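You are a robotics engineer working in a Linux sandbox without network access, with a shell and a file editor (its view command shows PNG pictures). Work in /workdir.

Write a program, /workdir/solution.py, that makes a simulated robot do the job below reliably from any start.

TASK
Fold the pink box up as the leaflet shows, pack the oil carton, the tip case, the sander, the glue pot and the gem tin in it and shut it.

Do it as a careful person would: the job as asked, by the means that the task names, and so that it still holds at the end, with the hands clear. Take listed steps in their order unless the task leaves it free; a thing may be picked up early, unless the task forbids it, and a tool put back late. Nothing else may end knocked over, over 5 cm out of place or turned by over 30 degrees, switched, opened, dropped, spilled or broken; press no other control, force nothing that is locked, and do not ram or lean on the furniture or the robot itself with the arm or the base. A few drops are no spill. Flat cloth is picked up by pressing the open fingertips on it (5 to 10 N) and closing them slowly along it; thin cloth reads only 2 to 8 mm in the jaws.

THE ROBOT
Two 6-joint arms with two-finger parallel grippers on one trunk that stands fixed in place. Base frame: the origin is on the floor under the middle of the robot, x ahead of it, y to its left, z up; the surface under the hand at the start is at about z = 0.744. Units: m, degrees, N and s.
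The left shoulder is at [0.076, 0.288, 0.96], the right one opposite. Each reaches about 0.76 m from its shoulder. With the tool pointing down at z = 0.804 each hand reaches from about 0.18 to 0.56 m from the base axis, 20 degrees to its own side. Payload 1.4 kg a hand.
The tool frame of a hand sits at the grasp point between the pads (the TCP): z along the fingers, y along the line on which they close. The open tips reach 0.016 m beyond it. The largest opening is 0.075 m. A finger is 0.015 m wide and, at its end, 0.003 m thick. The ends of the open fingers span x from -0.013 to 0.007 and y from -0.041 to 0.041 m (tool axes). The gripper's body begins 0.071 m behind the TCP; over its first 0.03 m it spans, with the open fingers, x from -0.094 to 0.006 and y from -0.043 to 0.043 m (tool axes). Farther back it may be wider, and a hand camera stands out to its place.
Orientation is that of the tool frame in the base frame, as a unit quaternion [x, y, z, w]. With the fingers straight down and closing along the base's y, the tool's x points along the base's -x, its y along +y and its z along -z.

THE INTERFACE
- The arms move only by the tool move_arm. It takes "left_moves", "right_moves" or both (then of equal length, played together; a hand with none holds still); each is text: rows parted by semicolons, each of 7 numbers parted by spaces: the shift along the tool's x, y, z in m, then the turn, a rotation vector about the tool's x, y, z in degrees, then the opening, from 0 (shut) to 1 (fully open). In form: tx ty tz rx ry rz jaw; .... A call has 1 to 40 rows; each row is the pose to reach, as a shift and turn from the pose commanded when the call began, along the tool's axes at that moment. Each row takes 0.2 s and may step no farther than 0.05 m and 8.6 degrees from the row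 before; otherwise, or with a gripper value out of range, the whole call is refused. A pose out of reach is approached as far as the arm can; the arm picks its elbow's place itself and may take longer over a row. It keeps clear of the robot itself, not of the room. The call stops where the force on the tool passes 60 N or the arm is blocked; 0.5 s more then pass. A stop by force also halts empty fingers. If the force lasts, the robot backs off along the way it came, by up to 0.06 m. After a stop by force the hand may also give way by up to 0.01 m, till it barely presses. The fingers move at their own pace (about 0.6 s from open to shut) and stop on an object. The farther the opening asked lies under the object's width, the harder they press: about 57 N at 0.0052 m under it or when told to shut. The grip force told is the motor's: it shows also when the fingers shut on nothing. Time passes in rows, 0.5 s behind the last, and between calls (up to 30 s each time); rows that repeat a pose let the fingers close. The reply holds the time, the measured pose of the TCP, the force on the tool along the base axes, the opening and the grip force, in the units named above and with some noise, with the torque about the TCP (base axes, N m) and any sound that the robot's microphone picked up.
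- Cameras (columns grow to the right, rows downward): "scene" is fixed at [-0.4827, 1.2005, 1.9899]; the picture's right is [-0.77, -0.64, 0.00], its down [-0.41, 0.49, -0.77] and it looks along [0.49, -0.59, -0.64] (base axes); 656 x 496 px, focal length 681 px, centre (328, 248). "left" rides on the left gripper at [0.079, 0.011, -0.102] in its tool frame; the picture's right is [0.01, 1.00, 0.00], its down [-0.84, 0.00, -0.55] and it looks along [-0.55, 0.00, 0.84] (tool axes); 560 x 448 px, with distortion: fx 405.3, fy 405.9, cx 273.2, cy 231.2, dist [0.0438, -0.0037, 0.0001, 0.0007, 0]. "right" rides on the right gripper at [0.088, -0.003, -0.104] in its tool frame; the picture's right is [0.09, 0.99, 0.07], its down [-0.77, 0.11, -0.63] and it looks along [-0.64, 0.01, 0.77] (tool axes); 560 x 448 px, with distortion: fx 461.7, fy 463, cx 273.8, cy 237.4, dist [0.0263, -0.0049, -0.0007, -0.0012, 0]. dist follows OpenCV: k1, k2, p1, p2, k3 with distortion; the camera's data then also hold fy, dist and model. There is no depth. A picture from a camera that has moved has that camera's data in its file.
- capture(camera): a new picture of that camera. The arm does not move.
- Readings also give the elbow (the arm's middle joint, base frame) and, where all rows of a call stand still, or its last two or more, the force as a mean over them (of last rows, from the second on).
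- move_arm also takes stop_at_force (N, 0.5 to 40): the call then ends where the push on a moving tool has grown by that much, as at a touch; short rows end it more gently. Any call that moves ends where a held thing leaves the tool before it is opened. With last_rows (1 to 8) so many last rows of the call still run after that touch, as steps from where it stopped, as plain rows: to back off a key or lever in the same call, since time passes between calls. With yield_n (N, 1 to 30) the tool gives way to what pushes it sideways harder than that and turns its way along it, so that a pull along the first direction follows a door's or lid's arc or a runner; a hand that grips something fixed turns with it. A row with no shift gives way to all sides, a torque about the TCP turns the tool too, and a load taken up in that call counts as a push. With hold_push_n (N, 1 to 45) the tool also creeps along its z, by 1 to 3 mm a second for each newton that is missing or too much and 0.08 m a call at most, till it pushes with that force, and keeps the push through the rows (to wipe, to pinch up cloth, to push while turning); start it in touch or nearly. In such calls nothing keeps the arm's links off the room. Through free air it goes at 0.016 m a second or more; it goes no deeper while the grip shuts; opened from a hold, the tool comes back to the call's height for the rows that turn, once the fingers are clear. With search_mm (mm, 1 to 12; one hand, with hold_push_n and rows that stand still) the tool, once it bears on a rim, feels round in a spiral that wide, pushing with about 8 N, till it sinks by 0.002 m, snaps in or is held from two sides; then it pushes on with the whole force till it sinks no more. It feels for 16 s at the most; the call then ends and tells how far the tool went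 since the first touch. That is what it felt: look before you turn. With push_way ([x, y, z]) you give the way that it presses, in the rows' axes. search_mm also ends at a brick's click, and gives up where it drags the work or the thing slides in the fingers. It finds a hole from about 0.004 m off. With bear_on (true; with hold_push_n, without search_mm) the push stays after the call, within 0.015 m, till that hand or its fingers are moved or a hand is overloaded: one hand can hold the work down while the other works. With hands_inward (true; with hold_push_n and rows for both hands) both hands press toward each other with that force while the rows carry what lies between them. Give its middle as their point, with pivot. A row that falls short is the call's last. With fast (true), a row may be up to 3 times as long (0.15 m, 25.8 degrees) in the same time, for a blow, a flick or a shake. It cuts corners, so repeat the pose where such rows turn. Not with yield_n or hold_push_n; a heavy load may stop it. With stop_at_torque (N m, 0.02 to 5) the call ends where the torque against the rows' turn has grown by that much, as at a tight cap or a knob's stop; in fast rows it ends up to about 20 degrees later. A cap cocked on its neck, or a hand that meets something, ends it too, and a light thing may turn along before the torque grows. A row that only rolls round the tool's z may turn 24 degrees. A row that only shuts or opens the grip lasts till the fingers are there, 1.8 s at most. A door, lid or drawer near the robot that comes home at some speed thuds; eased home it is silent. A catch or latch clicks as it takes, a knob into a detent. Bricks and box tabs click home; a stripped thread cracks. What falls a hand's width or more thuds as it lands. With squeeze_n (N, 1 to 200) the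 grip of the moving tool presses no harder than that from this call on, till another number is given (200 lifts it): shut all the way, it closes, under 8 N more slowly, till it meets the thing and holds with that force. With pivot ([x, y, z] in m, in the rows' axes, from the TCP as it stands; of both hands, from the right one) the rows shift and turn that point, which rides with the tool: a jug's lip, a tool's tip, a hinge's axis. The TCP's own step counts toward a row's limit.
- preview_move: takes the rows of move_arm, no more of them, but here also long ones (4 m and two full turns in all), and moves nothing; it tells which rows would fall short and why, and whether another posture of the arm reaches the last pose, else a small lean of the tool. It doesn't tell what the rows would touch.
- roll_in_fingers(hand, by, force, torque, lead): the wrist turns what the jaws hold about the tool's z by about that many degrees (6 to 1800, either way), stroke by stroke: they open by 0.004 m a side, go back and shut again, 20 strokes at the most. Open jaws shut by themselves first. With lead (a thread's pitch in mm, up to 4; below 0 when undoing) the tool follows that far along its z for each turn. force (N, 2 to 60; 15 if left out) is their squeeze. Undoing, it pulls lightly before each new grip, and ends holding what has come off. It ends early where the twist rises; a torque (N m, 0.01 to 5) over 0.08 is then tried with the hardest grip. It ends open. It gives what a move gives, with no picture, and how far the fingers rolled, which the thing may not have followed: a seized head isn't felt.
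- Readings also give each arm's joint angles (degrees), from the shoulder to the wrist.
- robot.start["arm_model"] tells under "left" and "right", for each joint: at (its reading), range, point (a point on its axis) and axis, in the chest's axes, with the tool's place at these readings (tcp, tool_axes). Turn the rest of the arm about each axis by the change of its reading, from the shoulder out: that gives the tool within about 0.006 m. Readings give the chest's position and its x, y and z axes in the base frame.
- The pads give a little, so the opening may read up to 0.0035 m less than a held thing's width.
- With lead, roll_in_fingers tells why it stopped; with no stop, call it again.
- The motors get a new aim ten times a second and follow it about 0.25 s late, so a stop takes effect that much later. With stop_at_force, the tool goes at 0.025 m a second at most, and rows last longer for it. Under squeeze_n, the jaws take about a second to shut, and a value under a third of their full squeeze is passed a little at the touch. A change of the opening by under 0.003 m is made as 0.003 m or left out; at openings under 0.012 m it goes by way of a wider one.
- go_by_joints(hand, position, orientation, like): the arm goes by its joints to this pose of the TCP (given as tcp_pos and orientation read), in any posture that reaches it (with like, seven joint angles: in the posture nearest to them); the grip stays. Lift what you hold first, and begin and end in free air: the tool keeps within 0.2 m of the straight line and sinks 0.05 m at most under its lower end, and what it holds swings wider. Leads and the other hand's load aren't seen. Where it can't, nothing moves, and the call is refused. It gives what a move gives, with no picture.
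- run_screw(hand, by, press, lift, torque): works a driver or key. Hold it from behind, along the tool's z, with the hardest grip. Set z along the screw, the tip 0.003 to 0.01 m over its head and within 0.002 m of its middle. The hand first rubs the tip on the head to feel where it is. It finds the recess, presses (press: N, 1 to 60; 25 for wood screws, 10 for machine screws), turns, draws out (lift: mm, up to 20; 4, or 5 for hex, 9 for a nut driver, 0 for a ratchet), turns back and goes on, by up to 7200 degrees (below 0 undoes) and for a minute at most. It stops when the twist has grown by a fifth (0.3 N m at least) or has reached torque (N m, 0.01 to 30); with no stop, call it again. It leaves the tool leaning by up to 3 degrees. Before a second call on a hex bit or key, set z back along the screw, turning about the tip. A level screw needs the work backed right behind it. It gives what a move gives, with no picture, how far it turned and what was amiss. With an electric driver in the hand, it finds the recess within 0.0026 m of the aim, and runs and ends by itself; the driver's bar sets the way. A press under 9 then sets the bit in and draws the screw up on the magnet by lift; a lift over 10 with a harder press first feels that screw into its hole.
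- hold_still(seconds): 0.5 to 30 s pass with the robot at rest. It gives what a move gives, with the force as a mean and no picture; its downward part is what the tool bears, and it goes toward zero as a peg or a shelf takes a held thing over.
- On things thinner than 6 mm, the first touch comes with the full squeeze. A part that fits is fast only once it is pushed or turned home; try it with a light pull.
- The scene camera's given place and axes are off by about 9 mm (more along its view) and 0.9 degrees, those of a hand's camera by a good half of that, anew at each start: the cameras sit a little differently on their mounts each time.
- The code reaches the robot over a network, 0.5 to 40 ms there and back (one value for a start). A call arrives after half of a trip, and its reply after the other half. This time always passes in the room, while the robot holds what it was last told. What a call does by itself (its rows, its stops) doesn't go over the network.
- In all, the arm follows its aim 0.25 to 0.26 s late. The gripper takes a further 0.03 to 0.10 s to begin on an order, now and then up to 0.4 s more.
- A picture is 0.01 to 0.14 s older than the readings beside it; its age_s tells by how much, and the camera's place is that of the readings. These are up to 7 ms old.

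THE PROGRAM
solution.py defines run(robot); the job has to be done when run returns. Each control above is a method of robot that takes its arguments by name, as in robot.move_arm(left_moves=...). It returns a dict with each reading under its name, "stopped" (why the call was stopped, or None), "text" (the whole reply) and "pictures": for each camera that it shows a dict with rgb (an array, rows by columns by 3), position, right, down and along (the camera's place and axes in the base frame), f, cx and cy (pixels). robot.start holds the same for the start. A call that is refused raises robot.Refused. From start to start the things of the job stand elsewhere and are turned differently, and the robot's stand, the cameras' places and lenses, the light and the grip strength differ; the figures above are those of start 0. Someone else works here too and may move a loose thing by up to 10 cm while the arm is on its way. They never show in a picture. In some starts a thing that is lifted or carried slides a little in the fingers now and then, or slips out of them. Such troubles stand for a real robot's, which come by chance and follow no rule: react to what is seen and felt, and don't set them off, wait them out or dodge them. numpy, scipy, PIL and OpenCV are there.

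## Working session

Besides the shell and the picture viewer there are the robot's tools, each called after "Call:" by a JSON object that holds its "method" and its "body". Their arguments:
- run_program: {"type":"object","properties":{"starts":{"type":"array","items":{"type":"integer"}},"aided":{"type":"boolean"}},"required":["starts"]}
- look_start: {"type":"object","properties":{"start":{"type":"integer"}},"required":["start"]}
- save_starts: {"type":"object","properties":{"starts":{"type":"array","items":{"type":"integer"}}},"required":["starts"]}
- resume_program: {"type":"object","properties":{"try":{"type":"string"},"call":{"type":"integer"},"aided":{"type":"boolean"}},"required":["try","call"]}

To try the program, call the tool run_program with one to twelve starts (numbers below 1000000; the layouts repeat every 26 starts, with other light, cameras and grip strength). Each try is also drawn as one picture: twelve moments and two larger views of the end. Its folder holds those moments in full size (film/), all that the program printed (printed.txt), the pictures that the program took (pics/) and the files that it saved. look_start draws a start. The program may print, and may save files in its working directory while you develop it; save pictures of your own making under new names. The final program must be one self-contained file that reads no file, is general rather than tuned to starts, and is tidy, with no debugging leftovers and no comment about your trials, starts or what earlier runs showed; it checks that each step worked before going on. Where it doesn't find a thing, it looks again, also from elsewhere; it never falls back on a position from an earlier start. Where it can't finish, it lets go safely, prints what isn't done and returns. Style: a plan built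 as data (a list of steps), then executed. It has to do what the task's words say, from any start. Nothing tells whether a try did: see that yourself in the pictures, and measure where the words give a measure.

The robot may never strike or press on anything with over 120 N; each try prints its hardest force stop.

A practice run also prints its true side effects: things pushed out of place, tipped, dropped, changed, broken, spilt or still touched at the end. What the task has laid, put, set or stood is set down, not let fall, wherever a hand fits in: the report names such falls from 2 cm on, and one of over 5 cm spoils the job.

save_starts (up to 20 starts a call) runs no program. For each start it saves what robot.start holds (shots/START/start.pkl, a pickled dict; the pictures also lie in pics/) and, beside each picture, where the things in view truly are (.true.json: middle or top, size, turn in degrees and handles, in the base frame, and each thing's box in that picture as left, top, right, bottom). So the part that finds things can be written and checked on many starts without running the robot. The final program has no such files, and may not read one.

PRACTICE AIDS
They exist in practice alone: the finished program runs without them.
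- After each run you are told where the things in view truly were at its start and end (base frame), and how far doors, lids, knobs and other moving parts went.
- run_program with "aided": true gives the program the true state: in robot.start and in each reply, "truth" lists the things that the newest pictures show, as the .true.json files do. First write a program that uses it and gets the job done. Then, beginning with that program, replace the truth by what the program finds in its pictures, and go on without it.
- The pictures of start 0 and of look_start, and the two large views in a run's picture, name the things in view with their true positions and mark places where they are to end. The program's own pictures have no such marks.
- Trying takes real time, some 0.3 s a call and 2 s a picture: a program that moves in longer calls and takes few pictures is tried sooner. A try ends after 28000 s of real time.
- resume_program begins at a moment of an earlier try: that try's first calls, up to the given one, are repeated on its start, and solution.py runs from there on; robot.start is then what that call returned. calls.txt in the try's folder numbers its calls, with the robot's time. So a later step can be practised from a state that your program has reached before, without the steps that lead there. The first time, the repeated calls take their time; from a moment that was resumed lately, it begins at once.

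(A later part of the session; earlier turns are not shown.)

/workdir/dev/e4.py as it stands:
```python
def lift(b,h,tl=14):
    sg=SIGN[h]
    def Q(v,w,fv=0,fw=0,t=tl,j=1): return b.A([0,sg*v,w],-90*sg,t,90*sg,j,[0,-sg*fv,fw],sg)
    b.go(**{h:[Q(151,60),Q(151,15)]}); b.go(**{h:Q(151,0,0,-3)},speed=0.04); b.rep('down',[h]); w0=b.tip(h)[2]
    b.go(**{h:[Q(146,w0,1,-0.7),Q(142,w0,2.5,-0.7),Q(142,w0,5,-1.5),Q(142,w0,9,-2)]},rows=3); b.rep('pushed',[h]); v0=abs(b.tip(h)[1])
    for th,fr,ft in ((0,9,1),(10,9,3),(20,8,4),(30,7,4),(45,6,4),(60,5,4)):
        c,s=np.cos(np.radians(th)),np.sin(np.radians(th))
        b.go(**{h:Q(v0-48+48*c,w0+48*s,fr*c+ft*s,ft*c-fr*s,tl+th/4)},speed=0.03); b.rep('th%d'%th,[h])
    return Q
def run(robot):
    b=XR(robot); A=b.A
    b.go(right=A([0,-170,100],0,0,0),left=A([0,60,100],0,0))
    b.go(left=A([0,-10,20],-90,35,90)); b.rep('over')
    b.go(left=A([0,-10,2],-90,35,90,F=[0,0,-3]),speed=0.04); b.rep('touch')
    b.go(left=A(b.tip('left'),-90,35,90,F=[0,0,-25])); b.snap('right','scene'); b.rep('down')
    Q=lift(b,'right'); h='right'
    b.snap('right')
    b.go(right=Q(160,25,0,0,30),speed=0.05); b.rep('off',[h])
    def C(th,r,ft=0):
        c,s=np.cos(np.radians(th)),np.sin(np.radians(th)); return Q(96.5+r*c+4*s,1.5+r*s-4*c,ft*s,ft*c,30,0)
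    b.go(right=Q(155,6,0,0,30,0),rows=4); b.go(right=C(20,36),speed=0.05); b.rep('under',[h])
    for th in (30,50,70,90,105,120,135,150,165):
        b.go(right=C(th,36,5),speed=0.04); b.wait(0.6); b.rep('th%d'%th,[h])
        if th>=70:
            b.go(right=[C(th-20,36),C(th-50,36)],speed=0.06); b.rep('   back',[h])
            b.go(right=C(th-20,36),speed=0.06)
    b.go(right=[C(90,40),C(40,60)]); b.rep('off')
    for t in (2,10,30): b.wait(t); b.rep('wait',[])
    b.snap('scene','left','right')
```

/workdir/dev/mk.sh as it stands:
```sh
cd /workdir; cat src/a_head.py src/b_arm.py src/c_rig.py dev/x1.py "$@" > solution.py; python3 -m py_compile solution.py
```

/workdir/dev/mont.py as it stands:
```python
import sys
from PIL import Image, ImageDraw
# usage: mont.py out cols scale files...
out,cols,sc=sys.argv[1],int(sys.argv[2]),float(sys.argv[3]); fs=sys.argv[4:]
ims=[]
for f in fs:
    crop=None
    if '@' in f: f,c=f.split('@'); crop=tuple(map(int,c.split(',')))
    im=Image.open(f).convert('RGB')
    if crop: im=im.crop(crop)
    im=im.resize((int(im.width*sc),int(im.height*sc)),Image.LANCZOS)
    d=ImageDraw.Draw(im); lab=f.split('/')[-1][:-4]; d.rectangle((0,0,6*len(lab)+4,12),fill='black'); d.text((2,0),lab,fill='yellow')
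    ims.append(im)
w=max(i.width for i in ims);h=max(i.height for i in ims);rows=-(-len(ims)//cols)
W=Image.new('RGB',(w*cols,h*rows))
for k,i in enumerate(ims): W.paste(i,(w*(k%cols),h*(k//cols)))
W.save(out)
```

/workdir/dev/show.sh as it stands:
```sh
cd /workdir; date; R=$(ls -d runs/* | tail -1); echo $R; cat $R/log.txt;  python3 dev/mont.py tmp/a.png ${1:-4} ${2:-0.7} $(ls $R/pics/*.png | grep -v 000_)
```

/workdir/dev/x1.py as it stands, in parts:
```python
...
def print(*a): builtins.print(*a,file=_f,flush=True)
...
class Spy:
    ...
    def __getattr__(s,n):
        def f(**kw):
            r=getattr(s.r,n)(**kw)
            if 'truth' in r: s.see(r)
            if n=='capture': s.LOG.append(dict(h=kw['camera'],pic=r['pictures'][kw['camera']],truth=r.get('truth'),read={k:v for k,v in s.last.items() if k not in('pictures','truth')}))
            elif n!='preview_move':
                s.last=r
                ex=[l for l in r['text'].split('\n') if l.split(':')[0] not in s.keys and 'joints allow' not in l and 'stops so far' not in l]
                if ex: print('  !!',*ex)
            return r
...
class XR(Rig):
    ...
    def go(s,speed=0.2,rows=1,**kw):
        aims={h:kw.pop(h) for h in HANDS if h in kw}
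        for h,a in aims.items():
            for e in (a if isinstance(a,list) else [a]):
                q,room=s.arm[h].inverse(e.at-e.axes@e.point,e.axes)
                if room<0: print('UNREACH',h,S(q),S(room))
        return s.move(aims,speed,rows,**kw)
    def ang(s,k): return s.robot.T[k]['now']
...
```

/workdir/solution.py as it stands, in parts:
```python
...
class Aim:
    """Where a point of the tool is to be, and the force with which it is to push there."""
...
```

```bash
bash /workdir/dev/show.sh 3 0.8
```

```text
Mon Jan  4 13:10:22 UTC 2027
runs/013_start15
over l -1,-9,17 F-6,1,1 r 1,-171,99 F3,1,1 box 0,0,1 y-2 t0 | 
touch l -5,-6,2 F-1,-0,-6 r 1,-171,99 F4,3,0 box 0,0,1 y-2 t0 | 
down l -9,-3,-4 F-3,3,-22 r 1,-171,99 F2,1,-1 box 0,0,1 y-2 t0 | 
down r -4,-153,1 F2,1,-9 box 0,0,1 y-2 t0 | 
pushed r -3,-138,2 F1,9,-3 box 0,0,1 y-2 t0 | 
th0 r -2,-137,3 F-7,4,2 box 0,0,1 y-2 t0 | 
th10 r -2,-137,9 F-3,5,2 box 0,0,1 y-2 t0 | RS=7
th20 r -2,-136,14 F-5,5,6 box -0,1,1 y-2 t0 | RS=12
th30 r -2,-135,18 F-7,5,4 box -0,1,1 y-2 t0 | RS=17
th45 r 6,-90,44 F-4,-2,-2 box -0,1,1 y-2 t0 | 
th60 r 2,-87,48 F-1,0,1 box -0,1,1 y-2 t0 | 
off r -0,-159,25 F-2,-2,1 box -0,1,1 y-2 t0 | 
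under r -1,-141,6 F4,5,-2 box -0,1,1 y-2 t0 | 
  !! left_mean force: [2.22, -1.56, 22.05] right_mean force: [1.2, 0.22, -1.78]
th30 r 6,-111,36 F-1,-0,1 box -0,1,1 y-2 t0 | 
  !! left_mean force: [2.37, -1.44, 21.68] right_mean force: [-1.13, -0.82, -1.07]
th50 r 6,-100,47 F0,1,2 box -0,1,1 y-2 t0 | 
  !! left_mean force: [2.38, -1.6, 21.82] right_mean force: [0.74, 0.28, -1.28]
th70 r 4,-88,53 F0,-0,1 box -0,1,1 y-2 t0 | 
   back r -3,-130,9 F2,1,-2 box -0,1,1 y-2 t0 | 
  !! left_mean force: [2.4, -2.05, 21.8] right_mean force: [-1.82, -0.59, -0.68]
th90 r 2,-80,50 F1,1,1 box -0,1,1 y-2 t0 | 
   back r -2,-127,21 F-1,-1,-3 box -0,1,1 y-2 t0 | 
  !! left_mean force: [2.5, -1.78, 21.63] right_mean force: [-1.96, -1.11, 0.75]
th105 r -1,-75,43 F2,1,-1 box -0,1,1 y-2 t0 | 
   back r -1,-121,28 F-0,-2,-0 box -0,1,1 y-2 t0 | 
  !! left_mean force: [2.46, -1.67, 22.05] right_mean force: [2.18, -0.01, 0.03]
th120 r 0,-69,33 F-2,1,0 box -0,1,1 y-2 t0 | 
   back r -1,-113,34 F-2,-1,1 box -0,1,1 y-2 t0 | 
  !! left_mean force: [2.4, -1.82, 21.49] right_mean force: [-2.61, -1.54, 1.26]
th135 r -3,-67,24 F1,1,-2 box -0,1,1 y-2 t0 | 
   back r -2,-104,37 F-7,-3,1 box -0,1,1 y-2 t0 | 
  !! left_mean force: [2.54, -1.91, 21.52] right_mean force: [-1.7, -1.24, 0.65]
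th150 r -5,-67,12 F2,2,-2 box -0,1,1 y-2 t0 | 
   back r -1,-95,37 F5,1,1 box -0,1,1 y-2 t0 | 
  !! left_mean force: [2.36, -1.99, 21.6] right_mean force: [-2.51, -4.34, 5.21]
th165 r -5,-72,7 F2,4,-5 box -0,1,1 y-2 t0 | 
   back r -1,-86,35 F-3,-1,2 box -0,1,1 y-2 t0 | 
off l -9,-3,-4 F-2,0,-21 r -2,-146,36 F-4,-3,2 box -0,1,1 y-2 t0 | 
  !! left_mean force: [2.36, -1.56, 21.67] right_mean force: [2.48, 0.75, -1.1]
wait box -0,1,1 y-2 t0 | 
  !! left_mean force: [2.28, -1.51, 21.72] right_mean force: [2.42, 0.96, -1.23]
wait box -0,1,1 y-2 t0 | 
  !! left_mean force: [2.32, -1.52, 21.77] right_mean force: [2.44, 1.0, -1.12]
wait box -0,1,1 y-2 t0 | 
```

```bash
cd /workdir
sed -i "s/and 'stops so far' not in l\]/and 'stops so far' not in l and 'mean force' not in l]/" dev/x1.py
python3 - <<'E'
s=open('dev/e4.py').read()
s=s.replace("Q(142,w0,9,-2)]","Q(142,w0,9,-2),Q(140,w0,15,-2)]").replace("((0,9,1),(10,9,3),(20,8,4),(30,7,4),(45,6,4),(60,5,4))","((0,15,1),(10,16,2),(20,16,3),(30,16,4),(40,16,4),(50,16,4),(60,15,4))")
s=s.replace("F=[0,0,-25]","F=[0,-4,-32]").replace("    def C(th","    if b.ang('RS')<10: return\n    def C(th")
s=s.replace("b.go(right=Q(160,25,0,0,30),speed=0.05)","b.go(right=[replace(b.aim[h],force=0*Z),Q(160,35,0,0,30)],speed=0.05)")
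open('dev/e4.py','w').write(s)
E
bash dev/mk.sh dev/e4.py
```

```text
(no output)
```

Call:
{"method": "run_program", "body": {"starts": [15], "aided": true}}

```text
start 15: the program ran to its end; ended at 21 s after 18 calls; force stops 0; side effects: starter box is still touched; picture: runs/014_start15/film.png
truly, at the start (base frame, m): pink box middle [0.407, 0.054, 0.741], turned -92.0 degrees; oil carton middle [0.534, -0.373, 0.757], turned 80.0 degrees; pink box inside top [0.409, 0.054, 0.742], turned -92.0 degrees; tip case middle [0.472, -0.321, 0.756], turned 96.0 degrees; sander middle [0.426, -0.288, 0.757], turned 80.0 degrees; glue pot middle [0.368, -0.253, 0.757], turned 171.0 degrees; gem tin middle [0.367, -0.18, 0.758], turned -13.0 degrees; pink box wall top middle [0.279, 0.059, 0.741], turned to -0.0 degrees (shut 90.0, open 0.0); pink box inner wall middle [0.252, 0.06, 0.741], turned to 0.0 degrees (shut 90.0, open 0.0); pink box front wall middle [0.307, 0.058, 0.741], turned to -0.0 degrees (shut 90.0, open 0.0); pink box right front ear middle [0.301, -0.063, 0.741], turned to -0.0 degrees (shut 90.0, open 0.0); kit goods board middle [0.444, -0.285, 0.744], turned -131.0 degrees; pink box right side middle [0.403, -0.066, 0.741], turned to 0.0 degrees (shut 90.0, open 0.0); pink box left front ear middle [0.309, 0.178, 0.741], turned to -0.0 degrees (shut 90.0, open 0.0); pink box left side middle [0.412, 0.175, 0.741], turned to 0.0 degrees (shut 90.0, open 0.0); pink box back wall middle [0.508, 0.051, 0.741], turned to -0.0 degrees (shut 90.0, open 0.0)
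truly, at the end (base frame, m): pink box middle [0.409, 0.06, 0.741], turned -92.0 degrees; oil carton middle [0.534, -0.373, 0.757], turned 80.0 degrees; pink box inside top [0.411, 0.06, 0.742], turned -92.0 degrees; tip case middle [0.472, -0.321, 0.756], turned 96.0 degrees; sander middle [0.426, -0.288, 0.757], turned 80.0 degrees; glue pot middle [0.368, -0.253, 0.757], turned 171.0 degrees; gem tin middle [0.367, -0.18, 0.758], turned -13.0 degrees; pink box right side middle [0.405, -0.06, 0.741], turned to 0.0 degrees (shut 90.0, open 0.0); pink box front wall middle [0.308, 0.064, 0.741], turned to 0.1 degrees (shut 90.0, open 0.0); pink box back wall middle [0.51, 0.057, 0.741], turned to 0.0 degrees (shut 90.0, open 0.0); pink box left side middle [0.413, 0.181, 0.741], turned to 0.0 degrees (shut 90.0, open 0.0); pink box right front ear middle [0.303, -0.057, 0.741], turned to -0.0 degrees (shut 90.0, open 0.0); pink box wall top middle [0.281, 0.065, 0.741], turned to -0.0 degrees (shut 90.0, open 0.0); pink box right back ear middle [0.505, -0.063, 0.741], turned to 0.0 degrees (shut 90.0, open 0.0); pink box left front ear middle [0.311, 0.184, 0.741], turned to 0.0 degrees (shut 90.0, open 0.0); pink box inner wall middle [0.254, 0.065, 0.741], turned to -0.0 degrees (shut 90.0, open 0.0)
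truly, parts that move: pink box wall top turns from 90 (shut) to 0 (open) degrees: -0 at the start, -0 to -0 on the way, -0 at the end; pink box inner wall turns from 90 (shut) to 0 (open) degrees: 0 at the start, 0 to 0 on the way, -0 at the end; pink box front wall turns from 90 (shut) to 0 (open) degrees: -0 at the start, -0 to 0.1 on the way, 0.1 at the end; pink box right front ear turns from 90 (shut) to 0 (open) degrees: -0 at the start, -0 to -0 on the way, -0 at the end; pink box right side turns from 90 (shut) to 0 (open) degrees: 0 at the start, 0 to 10.8 on the way, 0 at the end; pink box left front ear turns from 90 (shut) to 0 (open) degrees: -0 at the start, -0 to -0 on the way, 0 at the end; pink box left side turns from 90 (shut) to 0 (open) degrees: 0 at the start, 0 to 0 on the way, 0 at the end; pink box back wall turns from 90 (shut) to 0 (open) degrees: -0 at the start, -0 to -0 on the way, 0 at the end
```

```bash
bash /workdir/dev/show.sh 3 0.8
```

```text
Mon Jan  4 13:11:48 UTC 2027
runs/014_start15
over l -1,-9,18 F-4,1,0 r 1,-171,99 F3,1,1 box 0,0,1 y-2 t0 | 
touch l -5,-7,2 F-1,-1,-5 r 1,-171,99 F4,3,0 box 0,0,1 y-2 t0 | 
down l -9,-5,-5 F-3,-1,-29 r 1,-171,99 F2,1,-1 box 0,0,1 y-2 t0 | 
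down r -5,-152,1 F-1,0,-10 box 0,0,1 y-2 t0 | 
pushed r -5,-135,2 F6,18,-4 box 0,0,1 y-2 t0 | 
th0 r -4,-129,6 F-3,13,-0 box 2,6,1 y-2 t0 | RS=3
th10 r -3,-129,7 F-11,8,4 box 2,6,1 y-2 t0 | RS=2
th20 r -3,-129,10 F-4,12,2 box 2,6,1 y-2 t0 | RS=7
th30 r -4,-129,14 F-5,11,2 box 2,6,1 y-2 t0 | RS=11
th40 r -3,-129,13 F-3,11,-1 box 2,6,1 y-2 t0 | RS=10
th50 r -4,-130,12 F1,12,3 box 2,6,1 y-2 t0 | RS=9
th60 r -4,-131,10 F-6,7,1 box 2,6,1 y-2 t0 | RS=7
off r -0,-160,35 F-3,-2,2 box 2,6,1 y-2 t0 | 
```

```bash
cd /workdir && ls . src dev runs && cat src/a_head.py src/b_arm.py src/c_rig.py
```

```text
.:
__pycache__
dev
pics
runs
shots
solution.py
src
start0
tmp

dev:
L0.py
cam0.py
e1.py
e2.py
e3.py
e4.py
fit0.py
kin.py
lib0.py
mk.sh
mont.py
show.sh
x0.py
x1.py

runs:
002_start1
004_start0
005_start15
006_start15
007_start15
008_start15
009_start15
010_start15
011_start15
012_start15
013_start15
014_start15

src:
a_head.py
b_arm.py
c_rig.py
"""Fold the pink mailer box as its leaflet shows, pack the five goods and shut the lid."""
from dataclasses import dataclass, field, replace

import cv2
import numpy as np
from scipy.ndimage import map_coordinates
from scipy.optimize import least_squares
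from scipy.spatial.transform import Rotation

HANDS = ("left", "right")
OTHER = {"left": "right", "right": "left"}
SIGN = {"left": 1, "right": -1}
X, Y, Z = np.eye(3)
DOWN = np.diag([-1.0, 1.0, -1.0])
TIP = np.array([-0.003, 0.0, 0.016])  # middle of the fingertips, tool axes
OPENING = 0.075


class Failed(Exception):
    """A step could not be brought to its end."""


def rot(axis, degrees):
    """Rotation matrix about a unit axis; an array of angles gives a stack of them."""
    a = np.radians(np.asarray(degrees, float))[..., None, None]
    k = np.cross(np.eye(3), axis)
    return np.eye(3) + np.sin(a) * k + (1 - np.cos(a)) * (k @ k)


def rotvec(matrix):
    return Rotation.from_matrix(matrix).as_rotvec()


def unrotvec(vector):
    return Rotation.from_rotvec(vector).as_matrix()


def wrap(degrees, period=360):
    return (degrees + period / 2) % period - period / 2


def heading(vector):
    return np.degrees(np.arctan2(vector[1], vector[0]))


def attitude(azimuth, tilt, roll=0):
    """Tool axes with the fingers tilted from straight down toward an azimuth, then rolled."""
    return rot(Z, azimuth) @ rot(Y, -np.asarray(tilt)) @ rot(Z, roll) @ DOWN


class Arm:
    """Kinematics and joint springs of one arm."""

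    JOINTS = [0, 1, 3, 4, 5, 6]
    SQUARE = np.array([0.0, 0.0, 90.0, 0.0, 90.0, 0.0])  # upper arm upright, the rest level
    STIFFNESS = np.array([80.0, 80.0, 80.0, 10.0, 10.0, 10.0])  # N m / rad

    def __init__(self, start, hand):
        model = start["arm_model"][hand]
        chest, origin = np.array(start["chest axes"]), np.array(start["chest position"])
        self.zero = np.array(model["at"])[self.JOINTS]
        self.limits = np.array(model["range"])[self.JOINTS]
        self.points = np.array(model["point"])[self.JOINTS] @ chest + origin
        axes = np.array(model["axis"])[self.JOINTS] @ chest
        self.axes = axes / np.linalg.norm(axes, axis=1)[:, None]
        self.tcp = np.array(model["tcp"]) @ chest + origin
        self.tool = unrotvec(rotvec((np.array(model["tool_axes"]) @ chest).T))
        links, shifts = self.links(self.SQUARE)
        self.tcp, self.tool = self.forward(self.SQUARE)
        self.points = np.einsum("kij,kj->ki", links, self.points) + shifts
        self.axes = np.round(np.einsum("kij,kj->ki", links, self.axes))
        self.zero = self.SQUARE

    def links(self, q):
        """Turn and shift of each link from where it is in the square posture."""
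        turn, shift, turns, shifts = np.eye(3), np.zeros(3), [], []
        for k, (point, axis) in enumerate(zip(self.points, self.axes)):
            after = turn @ rot(axis, q[..., k] - self.zero[k])
            turn, shift = after, shift + (turn - after) @ point
            turns.append(turn)
            shifts.append(shift)
        return np.stack(turns, -3), np.stack(shifts, -2)

    def forward(self, q):
        turns, shifts = self.links(q)
        return turns[..., 5, :, :] @ self.tcp + shifts[..., 5, :], turns[..., 5, :, :] @ self.tool

    def inverse(self, tcp, axes):
        """Joint angles for a pose, and the room (degrees) left to the joints' ends."""
        base, shoulder, elbow, wrist, knuckle, flange = self.points
        centre = np.array([knuckle[0], flange[1], flange[2]])
        hand = axes @ self.tool.T
        w = tcp + hand @ (centre - self.tcp) - base
        yaw = np.degrees(np.arctan2(w[..., 1], w[..., 0]))
        hand = rot(Z, -yaw) @ hand
        pitch = np.arctan2(-hand[..., 2, 0], hand[..., 0, 0])
        swing = np.degrees(np.arcsin(np.clip(hand[..., 1, 0], -1, 1)))
        rest = rot(Z, -swing) @ rot(Y, -np.degrees(pitch)) @ hand
        roll = np.degrees(np.arctan2(rest[..., 2, 1], rest[..., 1, 1]))
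        fore, last = elbow - wrist, centre[0] - wrist[0]
        a, b = elbow[2] - shoulder[2], np.hypot(fore[0], fore[2])
        out = np.hypot(w[..., 0], w[..., 1]) - last * np.cos(pitch) - (shoulder - base)[0]
        up = w[..., 2] + last * np.sin(pitch) - (shoulder - base)[2]
        cosine = (out ** 2 + up ** 2 - a * a - b * b) / (2 * a * b)
        bend = np.arccos(np.clip(cosine, -1, 1))
        q1 = np.degrees(np.arctan2(out, up) - np.arctan2(b * np.sin(bend), a + b * np.cos(bend)))
        q2 = np.degrees(bend + np.arctan2(-fore[2], -fore[0]))
        q = np.stack([yaw * self.axes[0, 2], q1, q2, np.degrees(pitch) - q1 - q2 + 90,
                      90 + swing * self.axes[4, 2], roll * self.axes[5, 0]], -1)
        room = np.minimum(q - self.limits[:, 0], self.limits[:, 1] - q).min(-1)
        return q, np.minimum(room, np.degrees(bend) - 15 - 100 * np.maximum(cosine - 1, 0))

    def jacobian(self, q, point):
        """How a point of the hand moves with each joint (m / rad), one row for each joint."""
        turns, shifts = self.links(q)
        axes = np.einsum("...kij,kj->...ki", turns, self.axes)
        points = np.einsum("...kij,kj->...ki", turns, self.points) + shifts
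        return np.cross(axes, point[..., None, :] - points)

    def strain(self, q, point, force):
        """How far (degrees) the joints' aims must lead for the point to push with this force."""
        torque = np.einsum("...ki,...i->...k", self.jacobian(q, point), force)
        return np.degrees(torque / self.STIFFNESS)


@dataclass
class Aim:
    """Where a point of the tool is to be, and the force with which it is to push there."""

    at: np.ndarray
    axes: np.ndarray
    jaw: float = 0.0
    force: np.ndarray = field(default_factory=lambda: np.zeros(3))
    point: np.ndarray = field(default_factory=TIP.copy)

    def about(self, point):
        return replace(self, at=self.at + self.axes @ (point - self.point), point=point)

    def shifted(self, by):
        return replace(self, at=self.at + by, force=np.zeros(3))


class Rig:
    """Both arms, commanded by aims in the base frame."""

    FRICTION = np.array([0.1, 0.5, 0.25, 0.3, 0.2, 0.3])  # degrees by which a joint trails

    def __init__(self, robot):
        self.robot, self.reply = robot, robot.start
        self.arm = {h: Arm(robot.start, h) for h in HANDS}
        self.offset = {h: np.zeros(6) for h in HANDS}  # true joint angles less their readings
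        self.sent = {h: self.reading(h) for h in HANDS}
        self.lead = {h: np.zeros(6) for h in HANDS}
        self.aim = {h: Aim(self.where(h), self.axes(h), 1.0) for h in HANDS}
        self.heard = ""

    def reading(self, hand):
        return (np.array(self.reply[hand + "_tcp_pos"]),
                Rotation.from_quat(self.reply[hand + "_orientation"]).as_matrix())

    def joints(self, hand):
        return self.arm[hand].inverse(*self.reading(hand))[0]

    def axes(self, hand):
        return self.arm[hand].forward(self.joints(hand) + self.offset[hand])[1]

    def where(self, hand, point=TIP):
        tcp, axes = self.arm[hand].forward(self.joints(hand) + self.offset[hand])
        return tcp + axes @ point

    def gap(self, hand):
        return self.reply[hand + "_gripper_width"]

    def course(self, hand, first, last, rows):
        """Poses to command on the straight way between two aims."""
        arm, first = self.arm[hand], first.about(last.point)
        s = np.linspace(0, 1, rows + 1)[:, None]
        at = first.at + s * (last.at - first.at)
        axes = first.axes @ unrotvec(s * rotvec(first.axes.T @ last.axes))
        q = arm.inverse(at - axes @ last.point, axes)[0]
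        steps = np.diff(q, axis=0)
        q = (q + arm.strain(q, at, first.force + s * (last.force - first.force)))[1:]
        for k, step in enumerate(steps):
            self.lead[hand] = np.clip(self.lead[hand] + 2 * step, -self.FRICTION, self.FRICTION)
            q[k] += self.lead[hand] - self.offset[hand]
        q = np.clip(q, arm.limits[:, 0] + 0.5, arm.limits[:, 1] - 0.5)
        return list(zip(*arm.forward(q), first.jaw + s[1:, 0] * (last.jaw - first.jaw)))

    def move(self, aims, speed=0.2, rows=1, **options):
        """Take each hand through its aim or list of aims; false if a row fell short."""
        ways = {h: a if isinstance(a, list) else [a] for h, a in aims.items()}
        poses = {h: [] for h in ways}
        for k in range(max(map(len, ways.values()))):
            ends = {h: way[min(k, len(way) - 1)] for h, way in ways.items()}
            need = [rows]
            for h, end in ends.items():
                now = self.aim[h].about(end.point)
                need += [np.linalg.norm(end.at - now.at) / (0.2 * speed),
                         np.degrees(np.linalg.norm(rotvec(now.axes.T @ end.axes))) / 7.5,
                         np.linalg.norm(end.force - now.force) / 5]
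            for h, end in ends.items():
                poses[h] += self.course(h, self.aim[h], end, int(np.ceil(max(need))))
                self.aim[h] = end
        return self.send(poses, **options)

    def send(self, poses, **options):
        """Play commanded poses, split so that no row and no call is too long."""
        rows, before = [], {h: self.sent[h] for h in poses}
        for row in zip(*poses.values()):
            row = dict(zip(poses, row))
            steps = {h: (p - before[h][0], rotvec(before[h][1].T @ r)) for h, (p, r, _) in row.items()}
            parts = 1 + int(max(max(np.linalg.norm(d) / 0.049, np.degrees(np.linalg.norm(t)) / 8.4)
                                for d, t in steps.values()))
            for s in np.arange(1, parts + 1) / parts:
                rows.append({h: (before[h][0] + s * d, before[h][1] @ unrotvec(s * t), row[h][2])
                             for h, (d, t) in steps.items()})
            before = row
        for k in range(0, len(rows), 40):
            moves = {}
            for h in poses:
                origin, axes = self.sent[h]
                moves[h + "_moves"] = "; ".join(
                    " ".join(f"{v:.5f}" for v in (*(p - origin) @ axes, *np.degrees(rotvec(axes.T @ r)), jaw))
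                    for p, r, jaw in (row[h] for row in rows[k:k + 40]))
                self.sent[h] = rows[k:k + 40][-1][h][:2]
            self.reply = self.robot.move_arm(**moves, **options)
            self.heard += self.reply["text"]
            lost = [h for h in HANDS if self.reply["stopped"] or h + " hand out of reach" in self.reply["text"]]
            for h in lost:
                self.sent[h] = self.reading(h)
                self.aim[h] = Aim(self.where(h), self.axes(h), self.aim[h].jaw)
            if lost:
                return False
        return True
```

```bash
cd /workdir && cat dev/x1.py dev/e4.py dev/mk.sh dev/show.sh dev/mont.py
```

```text
import builtins, pickle, json, time
np.set_printoptions(precision=4, suppress=True, linewidth=200)
_f=open('log.txt','w')
def print(*a): builtins.print(*a,file=_f,flush=True)
def S(a,k=1,d=0): return ','.join(('%.'+str(d)+'f')%(x*k) for x in np.ravel(a))
SH={'pink box left side':'LS','pink box right side':'RS','pink box left front ear':'LFE','pink box right front ear':'RFE','pink box left back ear':'LBE','pink box right back ear':'RBE','pink box front wall':'FW','pink box wall top':'WT','pink box inner wall':'IW','pink box back wall':'BW','pink box lid':'LID','pink box left lid wing':'LW','pink box right lid wing':'RW','pink box lid flap':'FL'}
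class Spy:
    def __init__(s,robot): s.r=robot; s.start=robot.start; s.Refused=robot.Refused; s.LOG=[]; s.last=robot.start; s.T={}; s.see(robot.start)
    def see(s,r):
        s.fresh={SH.get(t['name'],t['name']) for t in r.get('truth',[])}
        s.T.update({SH.get(t['name'],t['name']):t for t in r.get('truth',[])})
    def __getattr__(s,n):
        def f(**kw):
            r=getattr(s.r,n)(**kw)
            if 'truth' in r: s.see(r)
            if n=='capture': s.LOG.append(dict(h=kw['camera'],pic=r['pictures'][kw['camera']],truth=r.get('truth'),read={k:v for k,v in s.last.items() if k not in('pictures','truth')}))
            elif n!='preview_move':
                s.last=r
                ex=[l for l in r['text'].split('\n') if l.split(':')[0] not in s.keys and 'joints allow' not in l and 'stops so far' not in l and 'mean force' not in l]
                if ex: print('  !!',*ex)
            return r
        return f
    keys=['t','chest position','chest axes']+[h+'_'+k for h in HANDS for k in 'tcp_pos,orientation,contact_force,ft_torque,gripper_width,grip_force,joint angles,elbow'.split(',')]
    def angles(s): return ' '.join('%s=%.0f'%(v,s.T[v]['now']) for v in SH.values() if v in s.fresh and abs(s.T[v]['now'])>1.5)
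class XR(Rig):
    def __init__(s,robot):
        if 'arm_model' not in robot.start: robot.start['arm_model']=ARM
        Rig.__init__(s,Spy(robot)); s.frame()
    def frame(s):
        t=s.robot.T['pink box']; s.o=np.array(t['centre'])-[0,0,0.0015]; s.B=rot(Z,t['yaw']+90)
    def A(s,uvw,az,tilt,roll=0,j=0,F=(0,0,0),side=0):
        return Aim(s.o+s.B@np.array(uvw)/1000,s.B@attitude(az,tilt,roll),j,s.B@np.array(F,float),TIP+Y*side*j*0.0375)
    def tip(s,h): return (s.where(h,s.aim[h].point)-s.o)@s.B*1000
    def go(s,speed=0.2,rows=1,**kw):
        aims={h:kw.pop(h) for h in HANDS if h in kw}
        for h,a in aims.items():
            for e in (a if isinstance(a,list) else [a]):
                q,room=s.arm[h].inverse(e.at-e.axes@e.point,e.axes)
                if room<0: print('UNREACH',h,S(q),S(room))
        return s.move(aims,speed,rows,**kw)
    def ang(s,k): return s.robot.T[k]['now']
    def rep(s,tag,hands=HANDS):
        out=tag; t=s.robot.T['pink box']
        for h in hands: out+=' %s %s F%s'%(h[0],S(s.tip(h)),S(-np.array(s.reply[h+'_contact_force'])@s.B))
        print(out,'box',S((t['centre']-s.o)@s.B,1000),'y%d t%d |'%(t['yaw']+90,t['tilt']),s.robot.angles())
    def snap(s,*hs):
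        for h in hs: s.robot.capture(camera=h)
    def wait(s,t): s.reply=s.robot.hold_still(seconds=t)
    def save(s): pickle.dump(s.robot.LOG,open('log.pkl','wb'))
ARM= {'left': {'at': [48.25, 25.23, 0.0, 75.15, 79.17, 90.22, 47.99], 'range': [[-148.0, 173.0], [-88.0, 118.0], [0.0, 0.0], [2.0, 175.0], [-88.0, 88.0], [2.0, 178.0], [-118.0, 118.0]], 'point': [[0.06, 0.3, -0.0409], [0.0733, 0.2851, 0.0], [0.0733, 0.2851, 0.0], [0.1482, 0.2011, 0.2388], [0.3159, 0.0132, 0.2537], [0.3426, -0.0167, 0.18], [0.3166, 0.0127, 0.1444]], 'axis': [[0.0, 0.0, -1.0], [0.7461, 0.6658, 0.0], [0.0, 0.0, 0.0], [0.7461, 0.6658, 0.0], [0.7461, 0.6658, 0.0], [0.6658, -0.7461, 0.0078], [-0.0081, 0.0033, 1.0]], 'slides': [False, False, False, False, False, False, False], 'tcp': [0.2736, 0.0125, 0.0131], 'tool_axes': [[-1.0, 0.0046, -0.0081], [0.0046, 1.0, -0.0032], [0.0081, -0.0033, -1.0]]}, 'right': {'at': [3.19, -2.77, 0.0, 113.81, 68.79, 89.73, 3.3], 'range': [[-148.0, 173.0], [-88.0, 118.0], [0.0, 0.0], [2.0, 175.0], [-88.0, 88.0], [2.0, 178.0], [-118.0, 118.0]], 'point': [[0.06, -0.3, -0.0409], [0.08, -0.2989, 0.0], [0.08, -0.2989, 0.0], [0.0672, -0.2996, 0.2637], [0.3171, -0.2856, 0.2317], [0.3567, -0.2835, 0.1579], [0.3174, -0.2855, 0.1224]], 'axis': [[0.0, 0.0, 1.0], [-0.0557, 0.9985, 0.0], [0.0, 0.0, 0.0], [-0.0557, 0.9985, 0.0], [-0.0557, 0.9985, 0.0], [-0.9984, -0.0557, -0.003], [0.0027, 0.0048, -1.0]], 'slides': [False, False, False, False, False, False, False], 'tcp': [0.2737, -0.2848, -0.0087], 'tool_axes': [[-1.0, 0.0019, -0.0027], [0.0019, 1.0, 0.0048], [0.0027, 0.0048, -1.0]]}}
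def lift(b,h,tl=14):
    sg=SIGN[h]
    def Q(v,w,fv=0,fw=0,t=tl,j=1): return b.A([0,sg*v,w],-90*sg,t,90*sg,j,[0,-sg*fv,fw],sg)
    b.go(**{h:[Q(151,60),Q(151,15)]}); b.go(**{h:Q(151,0,0,-3)},speed=0.04); b.rep('down',[h]); w0=b.tip(h)[2]
    b.go(**{h:[Q(146,w0,1,-0.7),Q(142,w0,2.5,-0.7),Q(142,w0,5,-1.5),Q(142,w0,9,-2),Q(140,w0,15,-2)]},rows=3); b.rep('pushed',[h]); v0=abs(b.tip(h)[1])
    for th,fr,ft in ((0,15,1),(10,16,2),(20,16,3),(30,16,4),(40,16,4),(50,16,4),(60,15,4)):
        c,s=np.cos(np.radians(th)),np.sin(np.radians(th))
        b.go(**{h:Q(v0-48+48*c,w0+48*s,fr*c+ft*s,ft*c-fr*s,tl+th/4)},speed=0.03); b.rep('th%d'%th,[h])
    return Q
def run(robot):
    b=XR(robot); A=b.A
    b.go(right=A([0,-170,100],0,0,0),left=A([0,60,100],0,0))
    b.go(left=A([0,-10,20],-90,35,90)); b.rep('over')
    b.go(left=A([0,-10,2],-90,35,90,F=[0,0,-3]),speed=0.04); b.rep('touch')
    b.go(left=A(b.tip('left'),-90,35,90,F=[0,-4,-32])); b.snap('right','scene'); b.rep('down')
    Q=lift(b,'right'); h='right'
    b.snap('right')
    b.go(right=[replace(b.aim[h],force=0*Z),Q(160,35,0,0,30)],speed=0.05); b.rep('off',[h])
    if b.ang('RS')<10: return
    def C(th,r,ft=0):
        c,s=np.cos(np.radians(th)),np.sin(np.radians(th)); return Q(96.5+r*c+4*s,1.5+r*s-4*c,ft*s,ft*c,30,0)
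    b.go(right=Q(155,6,0,0,30,0),rows=4); b.go(right=C(20,36),speed=0.05); b.rep('under',[h])
    for th in (30,50,70,90,105,120,135,150,165):
        b.go(right=C(th,36,5),speed=0.04); b.wait(0.6); b.rep('th%d'%th,[h])
        if th>=70:
            b.go(right=[C(th-20,36),C(th-50,36)],speed=0.06); b.rep('   back',[h])
            b.go(right=C(th-20,36),speed=0.06)
    b.go(right=[C(90,40),C(40,60)]); b.rep('off')
    for t in (2,10,30): b.wait(t); b.rep('wait',[])
    b.snap('scene','left','right')
cd /workdir; cat src/a_head.py src/b_arm.py src/c_rig.py dev/x1.py "$@" > solution.py; python3 -m py_compile solution.py
cd /workdir; date; R=$(ls -d runs/* | tail -1); echo $R; cat $R/log.txt;  python3 dev/mont.py tmp/a.png ${1:-4} ${2:-0.7} $(ls $R/pics/*.png | grep -v 000_)
import sys
from PIL import Image, ImageDraw
# usage: mont.py out cols scale files...
out,cols,sc=sys.argv[1],int(sys.argv[2]),float(sys.argv[3]); fs=sys.argv[4:]
ims=[]
for f in fs:
    crop=None
    if '@' in f: f,c=f.split('@'); crop=tuple(map(int,c.split(',')))
    im=Image.open(f).convert('RGB')
    if crop: im=im.crop(crop)
    im=im.resize((int(im.width*sc),int(im.height*sc)),Image.LANCZOS)
    d=ImageDraw.Draw(im); lab=f.split('/')[-1][:-4]; d.rectangle((0,0,6*len(lab)+4,12),fill='black'); d.text((2,0),lab,fill='yellow')
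    ims.append(im)
w=max(i.width for i in ims);h=max(i.height for i in ims);rows=-(-len(ims)//cols)
W=Image.new('RGB',(w*cols,h*rows))
for k,i in enumerate(ims): W.paste(i,(w*(k%cols),h*(k//cols)))
W.save(out)
```

View /workdir/start0/pics/000_scene.png

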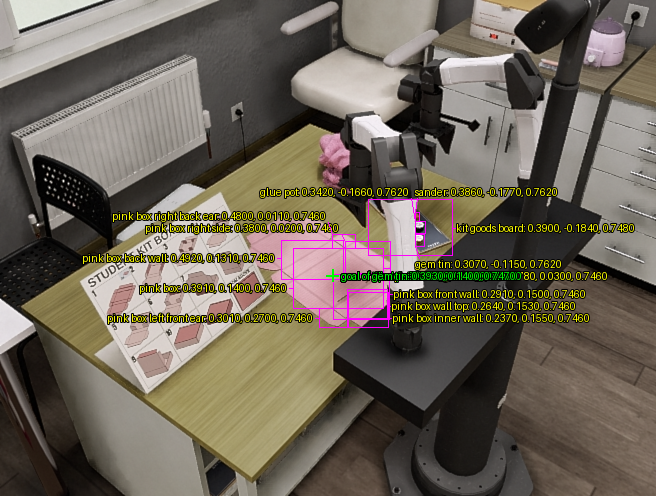

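```bash
cd /workdir && python3 -c "
import json,glob
f=sorted(glob.glob('shots/15/pics/*scene.true.json'))[0]
d=json.load(open(f))
d=d if isinstance(d,list) else d.get('things',d)
for t in d: print({k:v for k,v in t.items() if k not in('box',)})
" | cut -c1-420; ls shots/15/pics runs/005_start15/pics | head -50; python3 dev/mont.py tmp/a.png 3 0.8 shots/15/pics/000_scene.png shots/15/pics/000_left.png shots/15/pics/000_right.png
```

```text
{'name': 'pink box', 'centre': [0.407, 0.054, 0.741], 'size': [0.193, 0.153, 0.003], 'yaw': -92.0, 'tilt': 0, 'foot_top_z': [0.739, 0.742]}
{'name': 'oil carton', 'centre': [0.534, -0.373, 0.757], 'size': [0.072, 0.031, 0.017], 'yaw': 80.0, 'tilt': 0, 'foot_top_z': [0.749, 0.766]}
{'name': 'pink box inside', 'top': [0.409, 0.054, 0.742], 'size': [0.166, 0.116], 'yaw': -92.0}
{'name': 'tip case', 'centre': [0.472, -0.321, 0.756], 'size': [0.064, 0.032, 0.015], 'yaw': 96.0, 'tilt': 0, 'foot_top_z': [0.749, 0.764]}
{'name': 'sander', 'centre': [0.426, -0.288, 0.757], 'size': [0.063, 0.026, 0.017], 'yaw': 80.0, 'tilt': 0, 'foot_top_z': [0.749, 0.765]}
{'name': 'glue pot', 'centre': [0.368, -0.253, 0.757], 'size': [0.036, 0.036, 0.018], 'yaw': 171.0, 'tilt': 0, 'foot_top_z': [0.749, 0.766]}
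{'name': 'gem tin', 'centre': [0.367, -0.18, 0.758], 'size': [0.037, 0.037, 0.018], 'yaw': -13.0, 'tilt': 0, 'foot_top_z': [0.749, 0.767]}
{'name': 'pink box wall top', 'centre': [0.279, 0.059, 0.741], 'moves': 'turns', 'axis': [0.04, 1.0, 0.0], 'pivot': [0.283, 0.059, 0.741], 'now': -0.0, 'shut_open': [90.0, 0.0]}
{'name': 'pink box inner wall', 'centre': [0.252, 0.06, 0.741], 'handles': [[0.237, 0.06, 0.741]], 'moves': 'turns', 'axis': [0.04, 1.0, 0.0], 'pivot': [0.276, 0.059, 0.741], 'now': 0.0, 'shut_open': [90.0, 0.0]}
{'name': 'pink box front wall', 'centre': [0.307, 0.058, 0.741], 'moves': 'turns', 'axis': [0.04, 1.0, 0.0], 'pivot': [0.331, 0.057, 0.741], 'now': -0.0, 'shut_open': [90.0, 0.0]}
{'name': 'pink box right front ear', 'centre': [0.301, -0.063, 0.741], 'handles': [[0.278, -0.058, 0.741]], 'moves': 'turns', 'axis': [0.04, 1.0, 0.0], 'pivot': [0.33, -0.064, 0.741], 'now': -0.0, 'shut_open': [90.0, 0.0]}
{'name': 'kit goods board', 'centre': [0.444, -0.285, 0.744], 'size': [0.118, 0.313, 0.009], 'yaw': -131.0, 'tilt': 0, 'foot_top_z': [0.739, 0.749]}
{'name': 'pink box right side', 'centre': [0.403, -0.066, 0.741], 'moves': 'turns', 'axis': [-1.0, 0.04, 0.0], 'pivot': [0.404, -0.042, 0.741], 'now': 0.0, 'shut_open': [90.0, 0.0]}
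{'name': 'pink box left front ear', 'centre': [0.309, 0.178, 0.741], 'handles': [[0.286, 0.169, 0.741]], 'moves': 'turns', 'axis': [0.04, 1.0, 0.0], 'pivot': [0.338, 0.178, 0.741], 'now': -0.0, 'shut_open': [90.0, 0.0]}
{'name': 'pink box left side', 'centre': [0.412, 0.175, 0.741], 'moves': 'turns', 'axis': [1.0, -0.04, 0.0], 'pivot': [0.411, 0.151, 0.741], 'now': 0.0, 'shut_open': [90.0, 0.0]}
{'name': 'pink box back wall', 'centre': [0.508, 0.051, 0.741], 'moves': 'turns', 'axis': [-0.04, -1.0, 0.0], 'pivot': [0.484, 0.051, 0.741], 'now': -0.0, 'shut_open': [90.0, 0.0]}
runs/005_start15/pics:
000_left.json
000_left.png
000_right.json
000_right.png
000_scene.json
000_scene.png
002_scene.json
002_scene.png
004_left.json
004_left.png
006_left.json
006_left.png
008_left.json
008_left.png
011_left.json
011_left.png
013_left.json
013_left.png
015_left.json
015_left.png
018_left.json
018_left.png
020_left.json
020_left.png
022_left.json
022_left.png
036_left.json
036_left.png
046_right.json
046_right.png
048_right.json
048_right.png
051_right.json
051_right.png
053_right.json
053_right.png
056_right.json
056_right.png
058_right.json
058_right.png
060_right.json
060_right.png
074_right.json
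074_right.png

shots/15/pics:
000_left.json
000_left.png
000_left.true.json
```

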